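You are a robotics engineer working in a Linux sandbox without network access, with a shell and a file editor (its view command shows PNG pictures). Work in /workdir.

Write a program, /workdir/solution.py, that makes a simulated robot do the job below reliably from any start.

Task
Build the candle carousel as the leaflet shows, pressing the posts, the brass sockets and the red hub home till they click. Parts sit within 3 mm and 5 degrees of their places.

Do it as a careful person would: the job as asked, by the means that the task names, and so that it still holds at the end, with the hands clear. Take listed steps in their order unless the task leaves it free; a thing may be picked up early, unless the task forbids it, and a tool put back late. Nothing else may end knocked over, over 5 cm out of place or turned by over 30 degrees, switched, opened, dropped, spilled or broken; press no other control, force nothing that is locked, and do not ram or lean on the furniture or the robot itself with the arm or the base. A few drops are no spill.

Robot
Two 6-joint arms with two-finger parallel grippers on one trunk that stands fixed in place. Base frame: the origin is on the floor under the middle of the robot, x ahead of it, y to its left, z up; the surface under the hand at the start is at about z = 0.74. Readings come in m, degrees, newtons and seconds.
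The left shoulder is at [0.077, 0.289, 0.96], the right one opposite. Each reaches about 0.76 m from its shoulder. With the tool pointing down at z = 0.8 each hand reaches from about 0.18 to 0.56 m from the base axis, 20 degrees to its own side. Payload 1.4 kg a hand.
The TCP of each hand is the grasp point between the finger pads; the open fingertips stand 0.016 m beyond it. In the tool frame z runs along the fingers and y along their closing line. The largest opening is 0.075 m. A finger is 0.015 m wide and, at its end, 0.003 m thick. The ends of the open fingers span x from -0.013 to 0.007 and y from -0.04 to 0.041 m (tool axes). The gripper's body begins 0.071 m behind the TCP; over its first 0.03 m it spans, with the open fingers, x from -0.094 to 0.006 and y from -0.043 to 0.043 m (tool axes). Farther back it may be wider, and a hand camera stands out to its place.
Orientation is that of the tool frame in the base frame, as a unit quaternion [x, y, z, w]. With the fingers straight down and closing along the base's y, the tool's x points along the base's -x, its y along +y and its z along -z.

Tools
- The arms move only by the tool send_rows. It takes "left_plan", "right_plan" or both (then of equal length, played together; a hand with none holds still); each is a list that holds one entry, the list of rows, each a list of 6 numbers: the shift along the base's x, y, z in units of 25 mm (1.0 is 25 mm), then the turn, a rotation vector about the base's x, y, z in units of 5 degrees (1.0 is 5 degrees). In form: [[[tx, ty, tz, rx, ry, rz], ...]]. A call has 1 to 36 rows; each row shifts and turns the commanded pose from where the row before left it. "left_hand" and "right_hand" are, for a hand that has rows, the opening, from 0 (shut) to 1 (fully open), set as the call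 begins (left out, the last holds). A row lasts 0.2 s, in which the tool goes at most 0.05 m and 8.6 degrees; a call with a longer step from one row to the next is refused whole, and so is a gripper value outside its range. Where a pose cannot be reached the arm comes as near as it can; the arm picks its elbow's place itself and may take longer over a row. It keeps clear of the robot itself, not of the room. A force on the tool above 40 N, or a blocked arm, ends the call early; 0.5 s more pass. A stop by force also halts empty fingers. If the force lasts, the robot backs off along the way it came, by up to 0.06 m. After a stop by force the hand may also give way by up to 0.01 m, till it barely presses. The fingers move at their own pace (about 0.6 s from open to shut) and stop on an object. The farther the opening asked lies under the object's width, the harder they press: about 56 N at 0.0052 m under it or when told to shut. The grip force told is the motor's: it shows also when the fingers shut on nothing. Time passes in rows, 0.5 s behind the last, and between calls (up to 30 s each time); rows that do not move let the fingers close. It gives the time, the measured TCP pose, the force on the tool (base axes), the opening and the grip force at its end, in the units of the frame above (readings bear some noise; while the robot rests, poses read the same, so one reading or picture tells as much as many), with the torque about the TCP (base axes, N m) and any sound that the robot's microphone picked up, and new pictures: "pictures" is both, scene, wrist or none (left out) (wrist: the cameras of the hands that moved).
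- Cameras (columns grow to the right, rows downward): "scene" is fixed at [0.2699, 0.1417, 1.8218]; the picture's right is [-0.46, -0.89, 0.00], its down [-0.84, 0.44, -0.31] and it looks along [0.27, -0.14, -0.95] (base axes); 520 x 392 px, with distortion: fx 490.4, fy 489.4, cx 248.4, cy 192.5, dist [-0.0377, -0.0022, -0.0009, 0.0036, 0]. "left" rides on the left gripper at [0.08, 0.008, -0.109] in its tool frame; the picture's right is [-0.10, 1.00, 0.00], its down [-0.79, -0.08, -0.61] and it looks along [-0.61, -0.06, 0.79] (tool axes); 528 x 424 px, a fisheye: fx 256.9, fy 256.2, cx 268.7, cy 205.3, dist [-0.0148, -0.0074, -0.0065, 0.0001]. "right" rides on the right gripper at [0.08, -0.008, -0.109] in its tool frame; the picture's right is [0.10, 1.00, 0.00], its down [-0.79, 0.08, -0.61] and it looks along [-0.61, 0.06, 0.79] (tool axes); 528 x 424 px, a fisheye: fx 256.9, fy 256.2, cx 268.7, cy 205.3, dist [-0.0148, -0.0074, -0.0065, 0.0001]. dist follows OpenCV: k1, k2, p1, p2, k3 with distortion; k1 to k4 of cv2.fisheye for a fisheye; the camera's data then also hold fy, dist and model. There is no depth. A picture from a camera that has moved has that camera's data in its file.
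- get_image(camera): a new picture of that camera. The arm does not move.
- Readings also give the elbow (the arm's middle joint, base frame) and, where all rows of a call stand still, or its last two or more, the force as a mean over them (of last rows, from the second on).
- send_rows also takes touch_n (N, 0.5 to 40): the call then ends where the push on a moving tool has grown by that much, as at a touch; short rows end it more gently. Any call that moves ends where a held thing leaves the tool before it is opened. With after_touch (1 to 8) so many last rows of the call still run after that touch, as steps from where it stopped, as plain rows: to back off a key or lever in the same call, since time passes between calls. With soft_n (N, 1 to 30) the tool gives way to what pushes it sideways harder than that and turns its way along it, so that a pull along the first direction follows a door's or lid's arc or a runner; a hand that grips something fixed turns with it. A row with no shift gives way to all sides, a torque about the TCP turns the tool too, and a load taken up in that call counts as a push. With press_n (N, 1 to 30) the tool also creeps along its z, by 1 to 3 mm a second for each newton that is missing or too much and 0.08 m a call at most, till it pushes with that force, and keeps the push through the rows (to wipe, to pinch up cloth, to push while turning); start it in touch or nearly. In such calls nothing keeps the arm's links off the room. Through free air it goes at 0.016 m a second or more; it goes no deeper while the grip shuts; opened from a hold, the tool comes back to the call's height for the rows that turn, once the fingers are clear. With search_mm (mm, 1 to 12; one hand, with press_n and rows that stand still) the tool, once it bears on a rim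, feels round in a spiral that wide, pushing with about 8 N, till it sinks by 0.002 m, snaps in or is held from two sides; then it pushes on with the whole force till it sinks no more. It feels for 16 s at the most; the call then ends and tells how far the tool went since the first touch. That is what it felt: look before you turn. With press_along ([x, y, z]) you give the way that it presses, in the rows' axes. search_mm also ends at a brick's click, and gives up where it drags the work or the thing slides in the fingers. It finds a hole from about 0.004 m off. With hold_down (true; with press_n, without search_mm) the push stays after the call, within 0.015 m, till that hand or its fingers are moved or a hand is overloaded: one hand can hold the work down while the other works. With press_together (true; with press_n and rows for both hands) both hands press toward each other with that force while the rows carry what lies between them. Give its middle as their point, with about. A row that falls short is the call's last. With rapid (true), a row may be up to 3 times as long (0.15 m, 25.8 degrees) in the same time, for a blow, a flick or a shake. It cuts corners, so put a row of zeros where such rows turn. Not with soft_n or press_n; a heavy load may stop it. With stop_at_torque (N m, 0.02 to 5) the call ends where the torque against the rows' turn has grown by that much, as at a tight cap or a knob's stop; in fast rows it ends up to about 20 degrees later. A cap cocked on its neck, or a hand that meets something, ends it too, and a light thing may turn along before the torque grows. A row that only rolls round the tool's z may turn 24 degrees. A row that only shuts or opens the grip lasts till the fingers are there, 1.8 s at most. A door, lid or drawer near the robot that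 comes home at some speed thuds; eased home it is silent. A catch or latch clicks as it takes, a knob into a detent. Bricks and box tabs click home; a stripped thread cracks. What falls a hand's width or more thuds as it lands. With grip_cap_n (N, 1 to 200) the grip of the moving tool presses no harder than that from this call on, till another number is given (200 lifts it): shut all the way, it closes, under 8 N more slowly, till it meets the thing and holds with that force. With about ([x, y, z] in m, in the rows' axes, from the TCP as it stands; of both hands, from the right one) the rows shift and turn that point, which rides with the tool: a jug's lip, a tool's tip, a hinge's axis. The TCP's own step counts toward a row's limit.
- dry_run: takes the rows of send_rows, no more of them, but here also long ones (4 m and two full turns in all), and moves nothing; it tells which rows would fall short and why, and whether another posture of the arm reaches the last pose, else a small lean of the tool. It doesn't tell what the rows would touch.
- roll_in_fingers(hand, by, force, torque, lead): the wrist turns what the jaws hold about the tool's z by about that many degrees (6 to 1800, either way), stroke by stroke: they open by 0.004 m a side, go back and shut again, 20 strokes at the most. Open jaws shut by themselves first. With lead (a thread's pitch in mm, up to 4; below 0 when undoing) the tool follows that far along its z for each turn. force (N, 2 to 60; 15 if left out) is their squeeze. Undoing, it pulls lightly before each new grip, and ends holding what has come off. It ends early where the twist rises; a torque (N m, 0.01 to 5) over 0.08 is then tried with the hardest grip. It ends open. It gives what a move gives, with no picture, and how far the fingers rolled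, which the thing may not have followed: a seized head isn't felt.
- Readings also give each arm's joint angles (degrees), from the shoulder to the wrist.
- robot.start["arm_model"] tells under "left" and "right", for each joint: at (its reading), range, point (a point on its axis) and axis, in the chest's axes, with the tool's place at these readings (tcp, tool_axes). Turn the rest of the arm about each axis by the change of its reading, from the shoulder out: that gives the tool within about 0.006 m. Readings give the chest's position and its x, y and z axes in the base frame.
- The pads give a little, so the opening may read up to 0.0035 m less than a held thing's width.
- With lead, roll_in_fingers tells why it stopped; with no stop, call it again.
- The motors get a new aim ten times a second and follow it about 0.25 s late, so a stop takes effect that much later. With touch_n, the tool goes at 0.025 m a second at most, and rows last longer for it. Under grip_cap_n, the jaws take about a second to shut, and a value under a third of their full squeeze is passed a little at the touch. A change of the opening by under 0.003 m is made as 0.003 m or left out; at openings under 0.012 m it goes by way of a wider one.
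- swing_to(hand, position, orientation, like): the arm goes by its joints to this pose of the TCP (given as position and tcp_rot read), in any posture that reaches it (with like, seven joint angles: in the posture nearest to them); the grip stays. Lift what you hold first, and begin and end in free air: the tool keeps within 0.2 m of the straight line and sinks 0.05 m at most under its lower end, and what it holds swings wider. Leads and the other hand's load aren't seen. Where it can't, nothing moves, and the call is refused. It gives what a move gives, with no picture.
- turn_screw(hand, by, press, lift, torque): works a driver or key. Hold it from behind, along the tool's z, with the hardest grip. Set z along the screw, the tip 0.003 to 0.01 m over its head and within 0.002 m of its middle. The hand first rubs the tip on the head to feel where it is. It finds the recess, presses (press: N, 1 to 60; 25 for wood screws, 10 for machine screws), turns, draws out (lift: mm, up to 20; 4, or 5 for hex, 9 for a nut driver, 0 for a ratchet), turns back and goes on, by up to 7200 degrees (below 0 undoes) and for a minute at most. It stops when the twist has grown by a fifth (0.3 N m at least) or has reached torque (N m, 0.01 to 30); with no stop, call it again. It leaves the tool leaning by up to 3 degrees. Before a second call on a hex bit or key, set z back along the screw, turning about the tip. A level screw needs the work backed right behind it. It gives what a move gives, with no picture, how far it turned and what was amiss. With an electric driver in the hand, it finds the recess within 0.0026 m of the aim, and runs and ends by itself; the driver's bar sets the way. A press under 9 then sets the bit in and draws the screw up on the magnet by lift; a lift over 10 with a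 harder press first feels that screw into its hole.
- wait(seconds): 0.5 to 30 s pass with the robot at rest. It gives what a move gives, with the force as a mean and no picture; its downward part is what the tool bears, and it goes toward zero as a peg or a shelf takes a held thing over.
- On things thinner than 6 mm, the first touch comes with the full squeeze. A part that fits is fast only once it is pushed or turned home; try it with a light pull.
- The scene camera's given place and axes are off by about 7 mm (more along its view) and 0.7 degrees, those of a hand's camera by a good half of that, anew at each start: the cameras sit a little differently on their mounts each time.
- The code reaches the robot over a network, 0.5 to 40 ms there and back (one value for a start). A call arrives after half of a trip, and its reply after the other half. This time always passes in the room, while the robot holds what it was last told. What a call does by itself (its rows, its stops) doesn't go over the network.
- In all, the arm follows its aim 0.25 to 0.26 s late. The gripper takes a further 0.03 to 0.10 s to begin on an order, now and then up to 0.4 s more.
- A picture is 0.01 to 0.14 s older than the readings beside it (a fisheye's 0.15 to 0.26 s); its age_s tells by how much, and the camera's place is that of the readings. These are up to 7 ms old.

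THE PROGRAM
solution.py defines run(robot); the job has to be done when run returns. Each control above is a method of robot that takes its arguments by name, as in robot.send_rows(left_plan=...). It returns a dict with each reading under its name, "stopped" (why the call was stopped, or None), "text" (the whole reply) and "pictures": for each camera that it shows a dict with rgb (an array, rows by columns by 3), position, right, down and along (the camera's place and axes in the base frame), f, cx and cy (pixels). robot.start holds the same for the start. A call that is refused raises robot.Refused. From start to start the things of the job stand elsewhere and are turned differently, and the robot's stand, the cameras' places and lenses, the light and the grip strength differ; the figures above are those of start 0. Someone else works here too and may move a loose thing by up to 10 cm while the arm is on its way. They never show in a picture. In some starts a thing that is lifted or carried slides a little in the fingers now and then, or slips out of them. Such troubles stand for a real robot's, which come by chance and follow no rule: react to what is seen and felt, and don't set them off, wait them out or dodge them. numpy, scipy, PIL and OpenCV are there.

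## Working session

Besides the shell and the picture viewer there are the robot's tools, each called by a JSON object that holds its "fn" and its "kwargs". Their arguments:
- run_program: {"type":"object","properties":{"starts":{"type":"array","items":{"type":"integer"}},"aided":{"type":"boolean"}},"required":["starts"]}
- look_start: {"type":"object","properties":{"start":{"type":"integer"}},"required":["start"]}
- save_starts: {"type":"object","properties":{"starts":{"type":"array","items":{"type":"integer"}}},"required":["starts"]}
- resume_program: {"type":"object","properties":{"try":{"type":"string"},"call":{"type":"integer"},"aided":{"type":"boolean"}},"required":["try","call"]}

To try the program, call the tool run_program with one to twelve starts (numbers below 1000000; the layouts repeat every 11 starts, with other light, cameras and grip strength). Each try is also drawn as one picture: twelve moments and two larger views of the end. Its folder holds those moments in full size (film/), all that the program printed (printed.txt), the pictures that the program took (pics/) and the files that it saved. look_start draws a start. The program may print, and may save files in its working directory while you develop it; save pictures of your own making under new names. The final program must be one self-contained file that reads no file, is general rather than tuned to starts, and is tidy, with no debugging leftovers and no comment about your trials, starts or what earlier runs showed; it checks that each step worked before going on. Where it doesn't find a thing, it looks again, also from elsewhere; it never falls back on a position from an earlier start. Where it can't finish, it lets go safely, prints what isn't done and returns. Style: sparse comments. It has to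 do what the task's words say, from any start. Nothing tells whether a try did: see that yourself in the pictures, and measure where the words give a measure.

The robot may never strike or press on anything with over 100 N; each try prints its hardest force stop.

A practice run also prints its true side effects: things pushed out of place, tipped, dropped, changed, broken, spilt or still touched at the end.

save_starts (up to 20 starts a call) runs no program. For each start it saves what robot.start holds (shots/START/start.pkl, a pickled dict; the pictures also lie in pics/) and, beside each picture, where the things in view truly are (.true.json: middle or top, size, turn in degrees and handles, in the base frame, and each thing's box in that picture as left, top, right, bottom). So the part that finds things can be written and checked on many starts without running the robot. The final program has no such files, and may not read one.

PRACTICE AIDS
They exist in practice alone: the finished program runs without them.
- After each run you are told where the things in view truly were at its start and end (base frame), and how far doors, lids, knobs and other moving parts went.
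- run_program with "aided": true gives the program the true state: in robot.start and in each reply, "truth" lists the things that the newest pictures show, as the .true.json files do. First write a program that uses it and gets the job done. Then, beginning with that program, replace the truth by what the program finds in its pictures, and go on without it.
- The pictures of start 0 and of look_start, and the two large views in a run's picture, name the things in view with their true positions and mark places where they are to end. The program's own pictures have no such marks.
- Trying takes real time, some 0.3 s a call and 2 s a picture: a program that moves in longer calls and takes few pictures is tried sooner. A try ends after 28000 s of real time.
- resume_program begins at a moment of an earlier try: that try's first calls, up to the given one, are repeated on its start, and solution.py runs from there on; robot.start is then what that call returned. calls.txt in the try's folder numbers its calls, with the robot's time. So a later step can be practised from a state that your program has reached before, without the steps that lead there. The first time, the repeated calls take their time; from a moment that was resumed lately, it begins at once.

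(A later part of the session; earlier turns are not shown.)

```bash
cd /workdir; cat src/30_world.py
```

```text
# ---------------------------------------------------------------- what is known

class World:
    """The filter's state: small corrections to nominal poses and joint readings."""

    def __init__(self):
        self.x, self.P = np.zeros(0), np.zeros((0, 0))
        self.bodies, self.focus = [], np.zeros(3)

    def add(self, sd):
        first = len(self.x)
        self.x = np.r_[self.x, np.zeros(len(sd))]
        self.P = np.pad(self.P, (0, len(sd)))
        k = np.arange(first, len(self.x))
        self.P[k, k] = np.square(sd)
        return k

    def save(self):
        return self.x.copy(), self.P.copy(), [(b, b.parent, b.nominal, b.known) for b in self.bodies]

    def restore(self, saved):
        self.x, self.P = saved[0].copy(), saved[1].copy()
        for body, *state in saved[2]:
            body.parent, body.nominal, body.known = state


class Body:
    """A rigid thing, posed relative to its parent."""

    def __init__(self, world, kind, solids=(), parent=None, nominal=np.eye(4), sd=None):
        self.world, self.kind, self.solids, self.parent, self.nominal = world, kind, solids, parent, nominal
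        self.k = None if sd is None else world.add(sd)
        self.known = True
        world.bodies.append(self)

    def local(self):
        if self.k is None:
            return self.nominal
        x = self.world.x[self.k]
        return self.nominal @ pose(x[:3], x[3:])

    def pose(self):
        return self.local() if self.parent is None else self.parent.pose() @ self.local()

    def jacobian(self):
        """The twist, about the base origin, for a change of the state."""
        J = np.zeros((6, len(self.world.x))) if self.parent is None else self.parent.jacobian()
        if self.k is not None:
            J[:, self.k] += adjoint(self.pose())
        return J

    def put(self, parent, nominal, sd, about=None):
        """Starts afresh at this pose."""
        self.parent, self.nominal, self.known = parent, nominal, True
        self.world.x[self.k] = 0
        self.world.P[self.k] = self.world.P[:, self.k] = 0
        self.loosen(sd, about)

    def loosen(self, sd, about=None):
        """Adds doubt, given in base axes or in the frame `about` on the body."""
        T = self.pose()
        A = adjoint(inverse(T) @ pose(T[:3, 3]) if about is None else about) * sd
        self.world.P[np.ix_(self.k, self.k)] += A @ A.T

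    def corners(self):
        return np.vstack([np.vstack([s.a, s.b]) for s in self.solids])

    def rides_on(self, other):
        return self is other or self.parent is not None and self.parent.rides_on(other)

    def group(self):
        return [b for b in self.world.bodies if b.rides_on(self) and b.solids]

    def present(self):
        return self.known and (self.parent is None or self.parent.present())


class Chain:
    """An arm's kinematics; every method also takes a stack of postures."""
    JOINTS = [0, 1, 3, 4, 5, 6]

    def __init__(self, model, chest, root=lambda: np.eye(4)):
        self.root = root
        self.at = np.array(model['at'])[self.JOINTS] * DEG
        self.low, self.high = np.array(model['range'])[self.JOINTS].T * DEG
        self.points = np.array(model['point'])[self.JOINTS] + chest
        self.axes = unit(np.array(model['axis'])[self.JOINTS])
        self.tool = pose(np.array(model['tcp']) + chest, Rotation.from_matrix(np.transpose(model['tool_axes'])).as_rotvec())
        self.twists = np.zeros((6, 4, 4))
        self.twists[:, :3, :3] = np.cross(np.eye(3), self.axes[:, None])
        self.twists[:, :3, 3] = np.cross(self.points, self.axes)

    def forward(self, q):
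        """The tool's pose, and a point on and the direction of each joint's axis."""
        angle = (q - self.at)[..., None, None]
        T = np.eye(4) + np.sin(angle) * self.twists + (1 - np.cos(angle)) * (self.twists @ self.twists)
        T[..., 0, :, :] = self.root() @ T[..., 0, :, :]
        for j in range(1, 6):
            T[..., j, :, :] = T[..., j - 1, :, :] @ T[..., j, :, :]
        R = T[..., :3, :3]
        points = (R @ self.points[..., None])[..., 0] + T[..., :3, 3]
        return T[..., 5, :, :] @ self.tool, points, (R @ self.axes[..., None])[..., 0]

    def jacobian(self, q, point=None):
        T, points, axes = self.forward(q)
        point = T[..., None, :3, 3] if point is None else point
        return np.swapaxes(np.concatenate([np.cross(axes, point - points), axes], -1), -1, -2)

    def solve(self, target, q, rounds=25):
        q = np.array(np.broadcast_to(q, target.shape[:-2] + (6,)))
        for _ in range(rounds):
            T, J = self.forward(q)[0], self.jacobian(q)
            error = np.concatenate([target[..., :3, 3] - T[..., :3, 3], turn_between(T, target)], -1)
            if np.abs(error).max() < 1e-6:
                break
            Jt = np.swapaxes(J, -1, -2)
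            step = np.linalg.solve(Jt @ J + 1e-5 * np.eye(6), Jt @ error[..., None])[..., 0]
            q = np.clip(q + step / np.maximum(np.abs(step).max(-1, keepdims=True) / 0.4, 1), self.low, self.high)
        return q, np.abs(error).max(-1) < 1e-4

    def weight(self, q):
        """A rough gravity torque at each joint."""
        T, points, axes = self.forward(q)
        hand = T[..., :3, 3] + T[..., :3, :3] @ [-0.04, 0, -0.1]
        middles = np.concatenate([(points[..., 1:5, :] + points[..., 2:, :]) / 2, hand[..., None, :]], -2)
        carried = np.triu(np.ones((6, 6)))[:, 1:] * [1.4, 1.0, 0.45, 0.35, 0.8]
        moment = carried @ middles - carried.sum(1)[:, None] * points
        return (axes * np.cross(moment, -9.81 * UP)).sum(-1)


class Hand(Body):
    """Where an arm's hand truly is: the joint readings plus offsets, sag and backlash.

    `model` is the arm as the robot reckons it. `chain` is the true one, whose root is such that the two nearly agree
    in the home posture."""
    SAG = np.array([0, 0.04, 0.045, 0.35, 0.62, 0]) * DEG
    LASH = np.array([0.155, 0, 0, 0.065, 0.12, 0.073]) * DEG
    SCATTER = np.array([0.14, 0.07, 0.06, 0.09, 0.13, 0.12]) * DEG
    MEMORY = np.array([0.3, 3, 3, 3, 1.5, 1.5]) * DEG

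    def __init__(self, world, side, start):
        self.side, build = side, (start['arm_model'][side], np.array(start['chest position']))
        self.model, self.chain = Chain(*build), Chain(*build, self.root)
        self.home = self.model.solve(shifted(DOWN, (0.28, self.model.points[0, 1], 0.88)), self.model.at, 60)[0]
        self.slack = world.add(np.full(3, 2 * MM))
        self.offsets = world.add(np.array([0.7, 0.7, 0.7, 2.6, 2.2, 2.5]) * DEG)
        self.sags = world.add(np.array([0, 0.04, 0.05, 0.15, 0.3, 0.2]) * DEG)
        self.scatter = world.add(self.SCATTER)
        self.q, self.play = self.joints(start), np.zeros(6)
        self.cached_root = self.cached = None, None
        mount = inverse(self.model.forward(self.q)[0]) @ camera_pose(start['pictures'][side])
        super().__init__(world, 'hand', hand_solids(mount[:3, 3]))
        self.camera = Body(world, 'camera', (), self, mount, spread(2.8, 5.5, 0.35, 0.35))
        self.fingers = [Body(world, 'finger', finger_solids(s), self) for s in (-1, 1)]
        self.read(start)

    def joints(self, reply):
        """The joint readings, refined by the finer reading of the tool's position."""
        q = np.array(reply[self.side + '_joint angles'])[Chain.JOINTS] * DEG
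        J = self.model.jacobian(q)[:3]
        error = np.array(reply[self.side + '_position']) - self.model.forward(q)[0][:3, 3]
        return q + J.T @ np.linalg.solve(J @ J.T + 0.004 * np.eye(3), error)

    def read(self, reply):
        q = self.joints(reply)
        change = q - self.q
        self.q, self.play = q, np.clip(self.play + change, -self.LASH, self.LASH)
        keep = np.exp(-(np.abs(change) + 0.05 * np.abs(change).max()) / self.MEMORY)
        world, k = self.world, self.scatter
        world.x[k] *= keep
        world.P[k] *= keep[:, None]
        world.P[:, k] *= keep
        world.P[k, k] += (1 - keep ** 2) * self.SCATTER ** 2
        self.width = reply[self.side + '_width']
        for finger, s in zip(self.fingers, (-1, 1)):
            finger.nominal = pose((0, s * self.width / 2, 0))

    def error(self, q):
        """True minus read joint angles in posture q, apart from backlash and scatter."""
        x = self.world.x
        return x[self.offsets] + (self.SAG + x[self.sags]) * self.model.weight(q)

    def true_joints(self):
        return self.q + self.error(self.q) + self.world.x[self.scatter] - self.play

    def root(self):
        x = self.world.x
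        key = x[self.slack[0]:self.scatter[0]].tobytes()
        if key != self.cached_root[0]:
            true = self.home + self.error(self.home)
            ideal, sagged, off = self.model.forward(np.array([self.home, true - x[self.offsets], true]))[0]
            raised = ideal @ inverse(sagged)
            self.cached_root = key, shifted(raised, x[self.slack] + (ideal - raised @ off)[:3, 3])
        return self.cached_root[1]

    def local(self):
        key = self.q.tobytes() + self.world.x[self.slack[0]:self.scatter[-1] + 1].tobytes()
        if key != self.cached[0]:
            self.cached = key, self.chain.forward(self.true_joints())[0]
        return self.cached[1]

    def jacobian(self):
        q = np.array([self.true_joints(), self.home])
        twists, weights = self.chain.jacobian(q, np.zeros(3)), self.model.weight(q)
        J = np.zeros((6, len(self.world.x)))
        J[:, self.offsets] = J[:, self.scatter] = twists[0]
        J[:3, self.offsets] -= self.model.jacobian(self.home)[:3]
        J[:3, self.slack] = np.eye(3)
        J[:, self.sags] = twists[0] * weights[0] - twists[1] * weights[1]
        return J

    def links(self, q):
        """Balls around the arm from the wrist up to the shoulder."""
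        p = self.chain.forward(q)[1]
        balls = [(p[..., 4, :], 0.038), ((p[..., 4, :] + p[..., 3, :]) / 2, 0.04)]
        balls += [(p[..., j, :] + (p[..., j - 1, :] - p[..., j, :]) * t, 0.05) for j in (3, 2) for t in np.arange(5) / 5]
        return np.stack([b for b, _ in balls], -2), np.array([r for _, r in balls])


@contextmanager
def left_out(*bodies):
    """Reckons as if these bodies were not there."""
    known = [body.known for body in bodies]
    for body in bodies:
        body.known = False
    try:
        yield
    finally:
        for body, was in zip(bodies, known):
            body.known = was


@contextmanager
def supposed(body, parent, nominal):
    """Reckons as if a body stood there."""
    saved = body.world.save()
    body.put(parent, nominal, np.zeros(6))
    try:
        yield
    finally:
        body.world.restore(saved)


def camera_pose(picture):
    axes = np.c_[picture['right'], picture['down'], picture['along']]
    return pose(picture['position'], Rotation.from_matrix(axes).as_rotvec())
```

```bash
cd /workdir; cat src/40_see.py
```

```text
# ---------------------------------------------------------------- seeing

def lookup(image, uv):
    flat = np.ascontiguousarray(uv.reshape(-1, uv.shape[-2], 2), np.float32)
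    found = cv2.remap(image, flat, None, cv2.INTER_LINEAR, borderMode=cv2.BORDER_REPLICATE)
    return found.reshape(uv.shape[:-1] + image.shape[2:])


class Shot:
    """A picture, its colour maps, and the matching of known shapes against it."""

    def __init__(self, camera, picture):
        self.camera, self.world, self.lens = camera, camera.world, picture
        self.height, self.width = picture['rgb'].shape[:2]
        rgb = cv2.GaussianBlur(picture['rgb'].astype(np.float32), (0, 0), 0.6)
        if not hasattr(camera, 'balance'):
            camera.balance = self.white_balance(rgb)
        rgb *= camera.balance
        logs = np.log(rgb + 15)
        grey = rgb.mean(2)
        bleached = 1 + 1.5 * ramp(grey, 170, 235)
        a, b = (logs[..., 0] - logs[..., 1]) * bleached, (logs[..., 1] - logs[..., 2]) * bleached
        closed = cv2.morphologyEx(rgb[..., 0], cv2.MORPH_CLOSE, np.ones((25, 25), np.uint8))
        self.maps = {
            'wood': ramp(a + b, 0.06, 0.25) * ramp(b - 0.45 * a, -0.06, 0.03) * ramp(a, -0.08, -0.01) * ramp(grey, 15, 40),
            'brass': ramp(a + b, 0.35, 0.8) * ramp(b - 0.6 * a, -0.05, 0.1),
            'red': ramp(a - 1.6 * np.maximum(b, 0), 0.04, 0.22),
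            'green': ramp(-a, 0.1, 0.25) * ramp(b, -0.05, 0.05),
            'white': ramp(rgb.min(2), 90, 150) * ramp(np.abs(a + b) / bleached, 0.35, 0.2),
            'hole': ramp(1 - rgb[..., 0] / (closed + 1), 0.12, 0.5),
        }
        for name in ('wood', 'brass'):
            self.maps[name] = np.maximum(self.maps[name], 0.7 * ramp(picture['rgb'].min(2).astype(np.float32), 215, 240))
        self.maps['rim'] = self.maps['wood']
        self.dark = ramp(rgb.max(2), 45, 20)
        self.tones = np.dstack([grey, 1.2 * (rgb[..., 0] - rgb[..., 1]), 1.2 * (rgb[..., 1] - rgb[..., 2])])

    def white_balance(self, rgb):
        """Gains that give the bare table top its usual bluish grey."""
        x, y = np.meshgrid(np.linspace(0.25, 0.6, 40), np.linspace(-0.5, 0.35, 80))
        uv, seen = self.project(np.c_[x.ravel(), y.ravel(), np.full(x.size, TABLE)])
        colours = lookup(rgb, uv)[seen]
        colours = colours[(np.ptp(colours, axis=1) < 0.4 * colours.max(1)) & (abs(colours.mean(1) - 100) < 45)]
        if len(colours) < 100:
            return np.ones(3, np.float32)
        gains = np.array([0.93, 1, 1.08]) / np.median(colours / colours[:, 1:2], axis=0)
        return np.clip(gains ** 0.8, 0.85, 1.18).astype(np.float32)

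    def still(self):
        """Fixes the camera where it is, so that the picture can still be used when the arm has moved on."""
        self.camera = Body(self.world, 'still', nominal=self.camera.pose())
        return self

    def project(self, points, T=None):
        """Pixels of base-frame points, and which of them fall within the picture."""
        return project(self.lens, apply(inverse(self.camera.pose() if T is None else T), points))

    def outline(self, bodies, spacing=3.0):
        """Samples along the visible outlines: where each lies and how it moves with the state."""
        T = self.camera.pose()
        eye, rows = T[:3, 3], []
        for index, body in enumerate(bodies):
            B = body.pose()
            local_eye = apply(inverse(B), eye)
            for solid in body.solids:
                k = solid.outline(local_eye)
                if solid.colour is None or not k.any():
                    continue
                a, b, out = apply(B, solid.a[k]), apply(B, solid.b[k]), (solid.n0[k] + solid.n1[k]) @ B[:3, :3].T
                lengths = norm(unit(a - eye) - unit(b - eye), axis=1) * self.lens['f']
                step = np.clip(lengths.sum() / 120, spacing * (0.6 if solid.colour == 'hole' else 1), 3 * spacing)
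                lengths /= np.where(norm((a + b) / 2 - self.world.focus, axis=1) < 0.016, 0.4 * spacing, step)
                ends = np.cumsum(lengths)
                at = np.arange(0.5, ends[-1])
                e = np.searchsorted(ends, at)
                points = b[e] + (a[e] - b[e]) * ((ends[e] - at) / lengths[e])[:, None]
                across = unit(np.cross(b[e] - a[e], points - eye))
                across *= np.sign((across * out[e]).sum(1))[:, None]
                rows.append((points, across, unit(b[e] - a[e]), np.full(len(at), index), np.full(len(at), solid.colour)))
        if not rows:
            return None
        points, across, along, owner, colour = (np.concatenate(r) for r in zip(*rows))
        uv, seen = self.project(points, T)
        hidden, behind = trace(self.world, self.camera, eye, points + across * 0.7 * MM)
        k = seen & ~hidden
        if k.sum() < 6:
            return None
        points, across, along, owner, colour, uv = points[k], across[k], along[k], owner[k], colour[k], uv[k]
        rate = np.stack([self.project(points + d, T)[0] - uv for d in np.eye(3) * 1e-5], -1) / 1e-5
        tangent = unit((rate @ along[..., None])[..., 0])
        normal = tangent[:, ::-1] * [1, -1]
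        normal *= np.sign((normal * (rate @ across[..., None])[..., 0]).sum(1))[:, None]
        per_twist = np.concatenate([rate, np.cross(points[:, None], rate)], -1)
        camera = self.camera.jacobian()
        J = np.zeros((len(uv), 2, len(self.world.x)))
        for index, body in enumerate(bodies):
            J[owner == index] = per_twist[owner == index] @ (body.jacobian() - camera)
        return dict(points=points, uv=uv, normal=normal, J=J, owner=owner, colour=colour, plain=behind[k] == colour)

    def colour_at(self, colour, uv):
        """For each sample (the last axis but one of uv), how well its own colour shows there."""
        found = np.zeros(uv.shape[:-1], np.float32)
        for name in np.unique(colour):
            found[..., colour == name] = lookup(self.maps[name], uv[..., colour == name, :])
        return found

    def search(self, o, L):
        """Tries many states that the filter deems possible; gives the one whose outlines fit the colours best."""
        k = np.flatnonzero(~o['plain'])
        k = k[::len(k) // 250 + 1]
        if len(k) < 6:
            return np.zeros(L.shape[1])
        moves = (o['J'][k] @ L).reshape(2 * len(k), -1)
        squares, V = np.linalg.eigh(moves.T @ moves / len(k))
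        n = min(int((squares > 0.6).sum()), 9)
        if n == 0:
            return np.zeros(L.shape[1])
        V, reach = V[:, -n:].T, np.sqrt(squares[-1])
        moves = V @ moves.T
        uv, normal, colour = o['uv'][k], o['normal'][k], o['colour'][k]
        mean, shape = np.zeros(n), np.eye(n) * 1.4
        for count, gap in ((1500, 0.5), (500, 0.3), (400, 0.15), (300, 0.1), (300, 0.0)):
            y = mean + RANDOM.standard_normal((count, n)) @ shape.T * RANDOM.uniform(0.3, 1.2, (count, 1))
            at = uv + (y @ moves).reshape(count, -1, 2)
            gap = np.clip(gap * reach, 1.2, 6)
            inside = self.colour_at(colour, at - normal * min(gap, 2.5))
            outside = self.colour_at(colour, at + normal * gap)
            score = (inside * (1.2 - outside)).mean(1) * 40 - 0.5 * (y ** 2).sum(1)
            best = y[np.argsort(-score)[:20]]
            mean = best[:5].mean(0)
            shape = np.linalg.cholesky((best - mean).T @ (best - mean) / 12 + 0.1 * shape @ shape.T)
        return best[0] @ V

    def edges(self, o):
        """Candidate edges along each sample's normal: their offsets in pixels and their merits."""
        s = np.arange(-8, 8.1, 0.5)
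        line = o['uv'] + o['normal'] * s[:, None, None]
        tangent = o['normal'][:, ::-1] * [0.7, -0.7]
        tones = (lookup(self.tones, line + tangent) + lookup(self.tones, line - tangent)) / 2
        own = self.colour_at(o['colour'], line)
        step = norm(tones[2:] - tones[:-2], axis=2)
        low, middle, high = step[3:-5], step[4:-4], step[5:-3]
        offsets = s[5:-5, None] + 0.25 * (high - low) / np.maximum(2 * middle - low - high, 1e-6)
        inside, outside = np.maximum(own[1:-9], own[2:-8]), np.minimum(own[9:-1], own[10:])
        inside = np.maximum(inside, 0.5 * lookup(self.dark, line[1:-9]))
        strength = ramp(middle / (tones[5:-5, :, 0] + 40), 0.015, 0.12)
        merit = strength * (0.1 + 0.9 * inside) * np.where(o['plain'], 0.4, 1 - 0.75 * outside)
        darker = tones[3:-7, :, 0] < tones[7:-3, :, 0]
        merit *= (middle >= low) & (middle > high) & (darker | (o['colour'] != 'hole'))
        return np.where(merit > 0, offsets, 0), merit

    def match(self, bodies):
        """Fits the bodies' outlines and updates the filter. Gives (share found, samples) for each body."""
        world = self.world
        prior = world.x.copy()
        values, vectors = np.linalg.eigh(world.P)
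        L = vectors[:, values > 1e-14] * np.sqrt(values[values > 1e-14])
        o = self.outline(bodies)
        if o is None:
            return [(0.0, 0)] * len(bodies)
        y = self.search(o, L)
        for widths in ((2.0, 1.5, 1.2), (1.2, 0.9, 0.8, 0.8)):
            world.x = prior + L @ y
            o = self.outline(bodies)
            if o is None:
                world.x = prior
                return [(0.0, 0)] * len(bodies)
            offsets, merit = self.edges(o)
            H = (o['normal'][:, None] @ o['J'])[:, 0] @ L
            # Blur and shading swell and shift each outline by a fraction of a pixel.
            swell = 0.4 * (o['colour'][:, None] == np.unique(o['colour']))
            owners = o['owner'][:, None] == np.arange(len(bodies))
            H = np.hstack([H, swell, 0.2 * owners * o['normal'][:, :1], 0.2 * owners * o['normal'][:, 1:]])
            z = start = np.r_[y, np.zeros(H.shape[1] - len(y))]
            for width in widths:
                near = merit * np.exp(-0.5 * ((offsets - H @ (z - start)) / width) ** 2)
                weight = near.sum(0) / (near.sum(0) + 0.08)
                seen = (near * offsets).sum(0) / (near.sum(0) + 1e-12)
                A = np.eye(len(z)) + H.T @ (H * weight[:, None])
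                z = np.linalg.solve(A, H.T @ (weight * (seen + H @ start)))
            y = z[:L.shape[1]]
        world.x = prior + L @ y
        world.P = L @ np.linalg.inv(A)[:len(y), :len(y)] @ L.T
        self.surprise = norm(y)
        inner = o['uv'] - o['normal'] * np.array([1.5, 3])[:, None, None]
        good = weight * (0.3 + 0.7 * ramp(self.colour_at(o['colour'], inner).max(0), 0.1, 0.5))
        shaded = lookup(self.dark, inner).min(0) * (o['colour'] != 'hole')
        counts = (np.where(o['plain'], 0.3, 1) * (1 - 0.9 * shaded))[:, None] * owners
        self.last = o, weight, seen, H @ (z - start)
        return list(zip(good @ counts / (counts.sum(0) + 1e-9), counts.sum(0)))

    def candidates(self, body, resting, region, yaws):
        """Likely poses of a body that rests on a level face, by the footprints of its colours."""
        cell, half = 3 * MM, 60
        x, y = np.meshgrid(np.arange(region[0] - 0.16, region[1] + 0.16, cell),
                           np.arange(region[2] - 0.16, region[3] + 0.16, cell))
        layers = {}
        for part in body.group():
            T = resting @ inverse(body.pose()) @ part.pose()
            for solid in part.solids:
                if solid.colour not in (None, 'hole'):
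                    corners = apply(T, np.vstack([solid.a, solid.b]))
                    hull = cv2.convexHull((corners[:, :2] / cell * 16).astype(np.int32))
                    colour = solid.colour.replace('rim', 'wood' if T[2, 2] < 0.9 else 'white')
                    footprint, heights = layers.setdefault(colour, (np.zeros((2 * half + 1,) * 2, np.uint8), []))
                    cv2.fillConvexPoly(footprint, hull + 16 * half, 1, shift=4)
                    heights.append((corners[:, 2].mean(), cv2.contourArea(hull) + 1))
        scores, total = np.zeros((len(yaws),) + x.shape, np.float32), 0
        with left_out(body):
            floor = ground(self.world, np.c_[x.ravel(), y.ravel(), np.zeros(x.size)])
            for colour, (footprint, heights) in layers.items():
                heights, areas = np.transpose(heights)
                shown = self.evidence(colour, (floor + UP * (heights @ areas / areas.sum())).reshape(x.shape + (3,)))
                away = cv2.distanceTransform(1 - footprint, cv2.DIST_L2, 3)
                ring = (away > 2) & (away < 7)
                kernel = (footprint / footprint.sum() - ring / ring.sum()).astype(np.float32)
                share = footprint.sum() ** 0.3
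                total += share
                for i, yaw in enumerate(yaws):
                    turned = cv2.warpAffine(kernel, cv2.getRotationMatrix2D((half, half), -yaw, 1), kernel.shape)
                    scores[i] += share * cv2.filter2D(shown, -1, turned, borderType=cv2.BORDER_CONSTANT)
        best = scores.max(0) * ((x > region[0]) & (x < region[1]) & (y > region[2]) & (y < region[3]))
        found = []
        for _ in range(3):
            i, j = np.unravel_index(best.argmax(), best.shape)
            here = scores[:, max(i - 1, 0):i + 2, max(j - 1, 0):j + 2].max((1, 2)) / total * (best[i, j] > 0)
            while here.max() > max(0.7 * best[i, j] / total, 0.1):
                yaw = yaws[here.argmax()] * DEG
                found.append((here.max(), pose(floor[i * x.shape[1] + j], UP * yaw) @ resting))
                here[np.abs(wrap(np.array(yaws) * DEG - yaw)) < 40 * DEG] = 0
            best[np.hypot(x - x[i, j], y - y[i, j]) < 0.025] = 0
        return found

    def evidence(self, colour, grid):
        """How much the picture speaks for an unknown thing of this colour at each point of a grid."""
        uv, seen = self.project(grid)
        hidden, behind = (a.reshape(seen.shape) for a in
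                          trace(self.world, self.camera, self.camera.pose()[:3, 3], grid.reshape(-1, 3)))
        tones = np.clip(lookup(self.tones, uv) + [0, 60, 60], 0, 255).astype(np.uint8)
        usual = cv2.medianBlur(tones, 21).astype(np.float32)
        odd = ramp(norm(tones - usual, axis=2) / (usual[..., 0] + 40), 0.04, 0.22)
        shown = lookup(self.maps[colour], uv)
        alike = (behind == colour) | (behind == 'wood') & (colour == 'brass')
        return (np.where(alike, odd * (0.5 + 0.5 * shown) - 0.25, shown - 0.4) * (seen & ~hidden)).astype(np.float32)

    def best_turn(self, body, period):
        """The turn about a body's axis that best explains its holes and riders, and its score."""
        spots = np.array([(0, 0, 0), (2, 0, 0), (-2, 0, 0), (0, 2, 0), (0, -2, 0)]) * MM
        to_body, marks, colours = inverse(body.pose()), [], []
        riders = [b for b in body.group() if b.parent is body and b.known]
        for part, solid in [(body, s) for s in body.solids if s.colour == 'hole'] + [(b, b.solids[1]) for b in riders if b.kind in ('tree', 'vane')]:
            middle = apply(to_body @ part.pose(), solid.middle)
            if part is not body or all(norm(b.local()[:2, 3] - middle[:2]) > 5 * MM for b in riders):
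                marks += list(middle + spots)
                colours += [solid.colour] * len(spots)
        turns = np.arange(-period // 2, period // 2)
        points = np.concatenate([apply(body.pose() @ place(yaw=t), np.array(marks)) for t in turns])
        uv, seen = self.project(points)
        seen &= ~trace(self.world, self.camera, self.camera.pose()[:3, 3], points, robot_only=True)[0]
        shown = self.colour_at(np.array(colours), uv.reshape(len(turns), -1, 2))
        scores = np.where(seen.reshape(shown.shape), shown, 0.15).mean(1)
        best = (scores - 0.0004 * np.abs(turns)).argmax()
        return turns[best], scores[best]


def project(lens, points):
    x, y, z = np.moveaxis(points, -1, 0)
    k = lens['dist']
    if lens['model'] == 'fisheye':
        radius = np.hypot(x, y) + 1e-12
        angle = np.arctan2(radius, z)
        t = np.minimum(angle, 1.3) ** 2
        scale = angle * (1 + t * (k[0] + t * (k[1] + t * (k[2] + t * k[3])))) / radius
        u, v, seen = x * scale, y * scale, angle < 1.02
    else:
        x, y = x / np.maximum(z, 0.01), y / np.maximum(z, 0.01)
        t = np.minimum(x * x + y * y, 1)
        scale = 1 + t * (k[0] + t * (k[1] + t * k[4]))
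        u, v = x * scale + 2 * k[2] * x * y + k[3] * (t + 2 * x * x), y * scale + k[2] * (t + 2 * y * y) + 2 * k[3] * x * y
        seen = z > 0
    u, v = u * lens['f'] + lens['cx'], v * lens['fy'] + lens['cy']
    height, width = lens['rgb'].shape[:2]
    return np.stack([u, v], -1), seen & (u > 4) & (v > 4) & (u < width - 5) & (v < height - 5)


def ground(world, points):
    """The points under these on the table top, or on the flat things that stand on it."""
    points = points * [1, 1, 0] + UP * TABLE
    for body in world.bodies:
        if body.kind in ('tray', 'rack', 'base', 'turntable') and body.present() and body.pose()[2, 2] > 0.99:
            T, solid = body.pose(), body.solids[body.kind == 'turntable']
            top = apply(T, UP * solid.high[2])[2]
            over = solid.distance(apply(inverse(T), points) * [1, 1, 0] + UP * solid.middle[2]) < 0
            points[over, 2] = np.maximum(points[over, 2], top)
    return points


def trace(world, camera, eye, points, robot_only=False):
    """Which points are hidden from the eye, and the colour that lies behind each."""
    distances = norm(points - eye, axis=1)
    rays = (points - eye) / distances[:, None]
    first, behind = np.full(len(points), np.inf), np.full(len(points), '', 'U8')
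    for body in world.bodies:
        robot = body.kind in ('hand', 'finger')
        if not body.solids or not body.present() or (camera.kind == 'still' if robot else robot_only):
            continue
        T = body.pose()
        local_eye, local_rays = (eye - T[:3, 3]) @ T[:3, :3], rays @ T[:3, :3]
        for solid in body.solids[:2] if body is camera.parent else body.solids:
            to_middle = solid.middle - local_eye
            k = np.flatnonzero(np.maximum(local_rays @ to_middle, 0) ** 2 > to_middle @ to_middle - (solid.size + 3 * MM) ** 2 - 1e-9)
            if solid.hides and len(k):
                depth = solid.hit(local_eye, local_rays[k], 1.5 * MM if robot else 0)
                nearer = depth < first[k]
                first[k[nearer]], behind[k[nearer]] = depth[nearer], solid.colour or ''
        if body.kind == 'hand' and body is not camera.parent:
            middles, radii = body.links(body.true_joints())
            along = rays @ (middles - eye).T
            inside = (along > 0) & (norm(middles - eye, axis=1) ** 2 - along ** 2 < radii ** 2)
            first = np.minimum(first, np.where(inside, along, np.inf).min(1))
    return first < distances - 2.5 * MM, behind
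```

```bash
cd /workdir; cat src/50_arm.py
```

```text
# ---------------------------------------------------------------- moving

class Trouble(Exception):
    """A step went otherwise than planned."""


class Blocked(Trouble):
    """The arm met more resistance than the robot allows."""


class NoWay(Trouble):
    """No free path was found; nothing has moved."""


class NoRoom(Trouble):
    """No grip suits both the place where a part is and its goal."""


class Lost(Trouble):
    """A part was sought everywhere in vain."""


EASY = np.array([0, 30, 80, 40, 90, 0]) * DEG
SHOULDER = np.eye(6)[1]
FULL_WIDTH = 0.075
PAD = np.array([0, 0, 7 * MM])
ROOMY = 0.033


def tool_turn(yaw, pitch):
    """Fingers down, then leant forward by `pitch` toward the heading `yaw`; both may be arrays."""
    T = np.tile(np.eye(4), np.shape(yaw) + (1, 1))
    T[..., :3, :3] = Rotation.from_euler('ZY', np.stack([yaw, -np.asarray(pitch)], -1)).as_matrix()
    return T @ DOWN


class Arm(Hand):
    """Moves a hand in spite of its joints' friction and softness."""
    STIFFNESS = np.array([80, 80, 80, 10, 10, 10])
    # The lead that a sliding joint's command needs: when bare, for each N m of load, and against gravity.
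    FRICTION = np.array([[0.36, 0.45, 0.67, 1.24, 1.12, 0.9], [0, 0.13, 0.08, 0.2, 0.2, 0.15],
                         [0, -0.03, -0.03, -0.2, -0.25, -0.07]]) * DEG
    DRIFT = np.diag(spread(0.15, 0.15, 0.03, 0.03) ** 2)

    def __init__(self, world, side, robot):
        super().__init__(world, side, robot.start)
        self.robot, self.other = robot, None
        self.breakaway = np.array([[0, 0.2, 0.1, 0, 0, 0]] * 2) * DEG
        self.command, self.doubt = self.q.copy(), 50 * self.DRIFT
        self.clicked = self.gripping = False

    def friction(self, q):
        return self.FRICTION[0] + self.FRICTION[1] * np.abs(self.model.weight(q))

    def idle(self, q):
        """The command under which the joints rest at q without strain."""
        return q + self.FRICTION[2] * self.model.weight(q)

    def send(self, commands, **options):
        """Plays joint commands as rows, one row to each if it is near enough."""
        path = [self.command]
        for command in np.clip(commands, self.chain.low + 0.5 * DEG, self.chain.high - 0.5 * DEG):
            A, B = self.model.forward(np.array([path[-1], command]))[0]
            count = int(max(norm(B[:3, 3] - A[:3, 3]) / 0.04, norm(turn_between(A, B)) / (7 * DEG))) + 1
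            path += list(np.linspace(path[-1], command, count + 1)[1:])
        T = self.model.forward(np.array(path))[0]
        shifts = np.diff(T[:, :3, 3], axis=0)
        rows = np.c_[shifts / 0.025, turn_between(T[:-1], T[1:]) / (5 * DEG)].tolist()
        for first in range(0, len(rows), 36):
            try:
                reply = self.robot.send_rows(**{self.side + '_plan': [rows[first:first + 36]]}, **options)
            except self.robot.Refused as refusal:
                self.command = path[first]
                raise Trouble(f'a move was refused: {refusal}') from refusal
            self.read(reply)
            self.other.read(reply)
            self.doubt = self.doubt + self.DRIFT
            self.clicked |= any(sound in str(reply.get('heard')) for sound in ('snap', 'click'))
            if reply['stopped']:
                self.command, self.doubt = self.q.copy(), 400 * self.DRIFT
                blocked = 'blocked' in reply['stopped'] or 'force' in reply['stopped']
                raise (Blocked if blocked else Trouble)(reply['stopped'])
            short = re.search(r'\(row (\d+): ([^;]*); short by ([\d.]+) m', reply['text'])
            if short:
                i = first + int(short[1]) - 1
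                share = max(1 - float(short[3]) / (norm(shifts[i]) + 1e-6), 0)
                self.command, self.doubt = path[i] + share * (path[i + 1] - path[i]), 400 * self.DRIFT
                raise Blocked(f'the {self.side} arm fell short: {short[2]}')
        self.command = path[-1]

    def reckon(self, way):
        """Joints that slid to rest this way tell where the robot's slowly drifting command really stands."""
        per_twist = np.linalg.inv(self.model.jacobian(self.q))
        H = per_twist[way != 0]
        over = (self.idle(self.q) + way * self.friction(self.q) - self.command)[way != 0]
        gain = self.doubt @ H.T @ np.linalg.inv(H @ self.doubt @ H.T + (0.22 * DEG) ** 2 * np.eye(len(H)))
        self.command = self.command + per_twist @ gain @ np.clip(over, -1.2 * DEG, 1.2 * DEG)
        self.doubt = self.doubt - gain @ H @ self.doubt

    def follow(self, path, free=True, force=np.zeros(3)):
        """Runs through true postures, a row to each, leading every joint by its friction."""
        path = np.vstack([self.true_joints(), path])
        steps = np.diff(path, axis=0)
        way = np.sign(steps) * (np.abs(steps).sum(0) > 0.15 * DEG)
        readings = path[1:] - self.error(path[1:]) - self.world.x[self.scatter]
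        commands = self.idle(readings) + way * (self.friction(readings) + self.LASH) + self.give(self.rates(PAD), force)
        self.send(np.vstack([commands, commands[-1]]))
        if free:
            self.reckon(way[-1] * (np.abs(steps[-4:].sum(0)) > 0.8 * DEG))

    def swing(self, q, pace=1.0):
        """A straight move in joint space."""
        start = self.true_joints()
        T = self.chain.forward(np.linspace(start, q, 9))[0]
        length = norm(np.diff(T[:, :3, 3], axis=0), axis=1).sum() + 0.25 * norm(turn_between(T[:-1], T[1:]), axis=1).sum()
        seconds = max(length / 0.2, np.abs(q - start).max() / (25 * DEG))
        self.follow(start + (q - start) * eased(seconds / pace)[:, None])

    def line(self, goal, speed=0.06, **options):
        """A straight move of the tool, slowed where it asks much of the joints."""
        T, q = self.pose(), self.true_joints()
        shift, turn = goal[:3, 3] - T[:3, 3], turn_between(T, goal)
        length = max(norm(shift) + 0.15 * norm(turn), 0.25 * np.abs(self.chain.solve(goal, q)[0] - q).max())
        self.glide(np.array([shifted(pose(turn=turn * t) @ shifted(T, -T[:3, 3]), T[:3, 3] + shift * t)
                             for t in eased(length / speed)]), **options)

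    def glide(self, poses, **options):
        path, reached = self.chain.solve(poses, self.true_joints())
        reached = np.cumprod(reached & (path[:, 2] > 12 * DEG)) > 0
        if reached.mean() < 0.5:
            raise Trouble(f'the {self.side} arm cannot reach that far')
        self.follow(path[reached], **options)

    def nudge(self, change):
        """Moves the joints by fractions of a degree, with a short pulse past their friction."""
        way, before = np.sign(change), self.q
        size = np.abs(change + (way * self.LASH - self.play)) * (way != 0)
        size = np.minimum(size, 0.6 * DEG)
        which = ((way > 0).astype(int), np.arange(6))
        push = self.friction(before) + self.breakaway[which] + np.sqrt(5 * DEG * size)
        self.send(self.idle(before) + way * np.array([push, size, size]))
        moved = self.q - before
        lack = np.sqrt(5 * DEG * size) - np.sqrt(5 * DEG * np.maximum(moved * way, 0))
        self.breakaway[which] = np.clip(self.breakaway[which] + 0.3 * lack * (way != 0), -0.9 * DEG, 1.4 * DEG)
        self.reckon(np.sign(moved) * (way == 0) * (np.abs(moved) > 0.6 * DEG))

    def miss(self, goal, point):
        """The shift of a point of the tool, and the turn, that remain to the goal."""
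        T = self.pose()
        return np.r_[apply(goal, point) - apply(T, point), turn_between(T, goal)]

    def rates(self, point):
        return self.chain.jacobian(self.true_joints(), apply(self.pose(), point))

    def fall(self, point):
        """The shift and turn, for each metre of descent, when the shoulder alone lowers a point of the tool."""
        way = self.rates(point)[:, 1]
        return way / -way[2]

    def settle(self, goal, point, weights, within, falling=False):
        """Nudges a point of the tool onto its goal or, if `falling`, onto the line along which it will fall there."""
        for _ in range(7):
            miss, J = self.miss(goal, point), self.rates(point)
            used = np.arange(6) > (2 if falling else 0)
            if falling:
                miss, J = miss + self.fall(point) * miss[2], J + np.outer(self.fall(point), J[2])
            miss, J = miss * weights, J * weights[:, None]
            for _ in range(5):
                A = J * used
                change = np.linalg.solve(A.T @ A + 0.03 ** 2 * np.eye(6), A.T @ miss)
                effect = np.where(used, np.abs(change) * norm(J, axis=0), 1)
                if effect.min() > 0.3 * MM:
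                    break
                used[effect.argmin()] = False
            if norm(J @ (change * used)) < within:
                return
            self.nudge(0.8 * change * used)

    def give(self, rates, force):
        """How far the joint commands must lead for a point that moves at these rates to bear with a force."""
        return force @ rates[..., :3, :] * (1 / self.STIFFNESS + self.SAG)

    def dip(self, point, depth):
        """Lowers a point by the shoulder alone; the other joints stick, so that it keeps to its line."""
        lead = self.friction(self.q)[1] + 0.3 * DEG + depth / -self.rates(point)[2, 1] * np.r_[0, eased(depth / 0.012), 1]
        self.send(self.idle(self.q) + np.outer(lead, SHOULDER))

    def wiggle(self, point, down=4.0, sideways=1.5):
        """Bears down lightly while pushing round in a circle, to work a peg off a rim and into its hole."""
        friction, rates = self.friction(self.q), self.rates(point)
        lead = self.give(rates, -down * UP) + friction * SHOULDER
        rows = [0.5 * lead * SHOULDER, lead * [1, 1, 0.5, 0.3, 0.3, 0.3], lead]
        for angle in np.arange(1, 13) * 55 * DEG:
            push = self.give(rates, sideways * np.array([np.cos(angle), np.sin(angle), 0]))
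            rows.append(lead + push + np.clip(3 * push, -friction, friction) * [0, 0, 0, 1, 1, 0])
        self.send(self.idle(self.q) + np.array(rows + [lead, 0.5 * lead, 0.3 * friction * SHOULDER]))

    def push(self, point, force):
        """One stroke: bears straight down at a point of the tool and eases off again. True if something clicked."""
        rest, rates = self.idle(self.q), self.rates(point)
        give = self.give(rates, -force * UP)
        rows = int(np.clip(norm(rates[:3] @ give) / 0.014, 3, 21))
        share = np.r_[np.linspace(0, 1, rows + 1)[1:], 1, 1, np.linspace(1, 0, rows // 2 + 2)[1:]]
        try:
            self.send(rest + give * share[:, None])
        except Blocked:
            self.send(np.linspace(self.command, rest, 5)[1:])
        note('push', force, self.pose()[:3, 3] * 1000, self.clicked)
        return self.clicked

    def set_width(self, width):
        self.send(self.idle(self.q)[None])
        self.gripping = width == 0
        self.send(self.command[None], **{self.side + '_hand': float(np.clip(width / FULL_WIDTH, 0, 1))})

    def reach(self, q):
        """How far the joints are from the ends of their useful ranges."""
        low = np.maximum(self.chain.low, np.array([-90, -90, 18, -90, 15, -180]) * DEG)
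        high = np.minimum(self.chain.high, np.array([90, 180, 168, 90, 165, 180]) * DEG)
        return np.minimum(q - low, high - q).min(-1)

    def leeway(self, commands):
        """How far the commanded camera stays from the zone around the trunk that the robot refuses to enter."""
        eye = (self.model.forward(commands)[0] @ self.camera.nominal)[..., :3, 3]
        over = eye[..., [0, 2]] - [0.165, 0.84]
        return norm(np.maximum(over, 0), axis=-1) + np.minimum(over.max(-1), 0) - 0.025

    def posture(self, targets):
        """Postures for tool poses, and the reach that each has to spare."""
        bearing = np.arctan2(*(targets[..., :2, 3] - self.chain.points[0, :2]).T[::-1])
        q, reached = self.chain.solve(targets, EASY - np.eye(6)[0] * np.asarray(bearing)[..., None])
        return q, np.where(reached, self.reach(q), -1)

    def clearance(self, q, width=None, cap=0.03, floor=TABLE):
        """The least gap, up to `cap`, between the arm with its load and all else, for a stack of postures."""
        T = self.chain.forward(q)[0]
        width = self.width if width is None else width
        carried = [(self, np.eye(4))] + [(f, pose((0, s * width / 2, 0))) for f, s in zip(self.fingers, (-1, 1))]
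        carried += [(b, b.local()) for b in self.world.bodies if b.parent is self and b.kind in KINDS and b.known]
        things = [(s, b.pose()) for b in self.world.bodies if b.present() and not b.rides_on(self) for s in b.solids if s.hides]
        middles, sizes = np.array([apply(B, s.middle) for s, B in things]), np.array([s.size for s, _ in things])
        other_balls, other_radii = self.other.links(self.other.true_joints())
        other_radii = other_radii - (not self.other.known)
        balls, radii = self.links(q)
        gap = np.minimum(cap, (norm(balls[:, :, None] - other_balls, axis=-1) - radii[:, None] - other_radii).min((1, 2)))
        gap = np.minimum(gap, (balls[..., 2] - radii).min(1) - floor)
        near = norm(balls[:, :, None] - middles, axis=-1).min((0, 1)) < sizes + 0.05 + cap
        for solid, B in [t for t, n in zip(things, near) if n]:
            gap = np.minimum(gap, (solid.distance(apply(inverse(B), balls)) - radii).min(1))
        for body, local in carried:
            for solid in body.solids:
                if not solid.hides:
                    continue
                S = T @ local
                middle, points = apply(S, solid.middle[None]), apply(S, solid.balls[:, :3])
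                gap = np.minimum(gap, points[..., 2].min(1) - floor + (4 * MM if body.kind == 'finger' else 0))
                gap = np.minimum(gap, (solid.distance(apply(inverse(S), other_balls)) - other_radii).min(1))
                near = norm(middle - middles, axis=-1) - sizes - solid.size < gap[:, None]
                for j in np.flatnonzero(near.any(0)):
                    k, (other, B) = np.flatnonzero(near[:, j]), things[j]
                    k = k[other.distance(apply(inverse(B), middle[k, 0])) - solid.size < gap[k]]
                    if len(k):
                        there = other.distance(apply(inverse(B), points[k])) - solid.balls[:, 3]
                        back = solid.distance(apply(inverse(S[k]) @ B, other.balls[:, :3])) - other.balls[:, 3]
                        gap[k] = np.minimum(gap[k], np.minimum(there.min(1), back.min(1)))
        return gap

    def room(self, *args, **options):
        """The clearance once the other arm is out of the way."""
        with left_out(self.other):
            return self.clearance(*args, **options)

    def crowded(self, q):
        """Whether the other arm is in the way of any of these postures."""
        rest = [b for b in self.world.bodies if not b.rides_on(self) and not b.rides_on(self.other)]
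        with left_out(*rest):
            return self.clearance(q, floor=0).min() < 0.029

    def way_out(self, q, gauge):
        """The posture that ends the best straight line from a tight posture into the open."""
        T, start = self.chain.forward(q)[0], gauge(q[None], cap=0.04)[0]
        back = -unit((T[:3, 2] + 0.3 * unit(T[:3, 3] - self.chain.points[0])) * [1, 1, 0])
        ways = unit(np.array([up * UP + away * back + aside * np.cross(UP, back) for up in (0, 0.4, 1)
                              for away in (-0.4, 0, 0.4, 1) for aside in (-0.5, 0, 0.5) if up or away or aside]))
        paths, costs, options = np.tile(q, (len(ways), 1)), np.zeros(len(ways)), [(10 * max(ROOMY - start, 0), q)]
        for distance in np.r_[0.004, np.arange(0.01, 0.16, 0.01)] if start < ROOMY else ():
            paths, reached = self.chain.solve(shifted(np.tile(T, (len(ways), 1, 1)), ways * distance), paths, 6)
            gaps = gauge(paths, cap=0.04)
            costs = costs + 0.002 + 0.25 * np.maximum(ROOMY - gaps, 0) + 20 * np.maximum(start - 0.5 * MM - gaps, 0)
            k = np.flatnonzero(reached & (self.reach(paths) > min(self.reach(q), 2 * DEG) - DEG))
            options += zip(costs[k] + 10 * np.maximum(ROOMY - gaps[k], 0), paths[k])
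            k = k[costs[k] < min(cost for cost, _ in options)]
            ways, paths, costs = ways[k], paths[k], costs[k]
            if not len(k):
                break
        return min(options, key=lambda option: option[0])[1]

    def withdraw(self):
        """Leaves a tight spot; straight up at first if the hand or its load touches something."""
        q = self.true_joints()
        if self.clearance(q[None])[0] < MM:
            poses = np.array([shifted(self.pose(), UP * rise) for rise in np.arange(0.01, 0.07, 0.01)])
            self.line(poses[self.clearance(self.chain.solve(poses, q)[0], cap=0.003).argmax()], 0.03, free=False)
        goal = self.chain.forward(self.way_out(self.true_joints(), self.clearance))[0]
        if norm(self.miss(goal, PAD)[:3]) > 2 * MM:
            note('withdraw', self.miss(goal, PAD)[:3] * 1000)
            self.line(goal)

    def waypoints(self, ends, count):
        """Roomy postures above and behind the two ends of a way."""
        T = self.chain.forward(ends)[0][np.arange(count) % 2]
        back = unit((T[:, :3, 3] - self.chain.points[0]) * [1, 1, 0] + 0.6 * T[:, :3, 2] * [1, 1, 0])
        size = RANDOM.uniform(0.1, 1, (count, 1)) ** 0.5
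        shift = RANDOM.uniform(0, 0.26, (count, 1)) * UP - RANDOM.uniform(0, 0.24, (count, 1)) * back
        q = self.chain.solve(shifted(T, size * (shift + RANDOM.normal(0, 0.025, (count, 3)))), ends[np.arange(count) % 2], 8)[0]
        q += (ends.mean(0) - q) * np.clip(RANDOM.normal(0, 0.5, (count, 1)), 0, 1) * [1, 0, 0, 0, 1, 1] * size
        q = np.clip(q, self.chain.low + 4 * DEG, np.minimum(self.chain.high - 4 * DEG, 148 * DEG))
        return q[(self.clearance(q) > 0.027) & (self.chain.forward(q)[0][:, 0, 3] > 0.2)]

    def travel(self, goal):
        """Goes to a posture by the shortest roomy way."""
        self.withdraw()
        nodes = np.array([self.true_joints(), goal])
        tight, ends, lacks = self.clearance(nodes), self.chain.forward(nodes)[0][:, :3, 3], {}

        def lack(i, j):
            if (i, j) not in lacks:
                q = np.linspace(nodes[i], nodes[j], int(np.abs(nodes[j] - nodes[i]).max() / (1.5 * DEG)) + 4)
                away = norm(self.chain.forward(q)[0][:, None, :3, 3] - ends, axis=-1)
                wanted = np.minimum((tight + 0.15 * away).min(1) - 3 * MM, 0.026)
                lacks[i, j] = ((wanted - self.clearance(q)) / np.maximum(wanted, 2 * MM)).max()
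            return lacks[i, j]

        for count, allowed in ((0, 0), (24, 0), (24, 0.15), (30, 0.3), (40, 0.5), (60, 0.7)):
            if count:
                nodes = np.vstack([nodes, self.waypoints(nodes[:2], count)])
            cost = 0.25 + norm((nodes[:, None] - nodes) * [1, 1, 0.8, 0.5, 0.4, 0.2], axis=-1)
            for i, j in [edge for edge, value in lacks.items() if value > allowed]:
                cost[i, j] = cost[j, i] = 0
            for _ in range(60):
                previous, route = dijkstra(cost, indices=0, return_predecessors=True)[1], [1]
                while previous[route[0]] >= 0:
                    route.insert(0, previous[route[0]])
                if route[0] != 0:
                    break
                blocked = next(((i, j) for i, j in zip(route, route[1:]) if lack(*sorted((i, j))) > allowed), None)
                if blocked is None:
                    note('route', len(route), allowed, len(lacks))
                    for i in route[1:]:
                        self.swing(nodes[i], 1 - allowed)
                    return
                cost[blocked] = cost[blocked[::-1]] = 0
                for i in set(blocked) - {0, 1}:
                    cost[i] += 0.12 * (cost[i] > 0)
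        raise NoWay(f'the {self.side} arm finds no free way')


def eased(seconds):
    t = np.linspace(0, 1, max(int(np.ceil(seconds / 0.2 * 1.25)), 2) + 1)[1:]
    return 0.5 * t + 0.5 * t * t * (3 - 2 * t)
```

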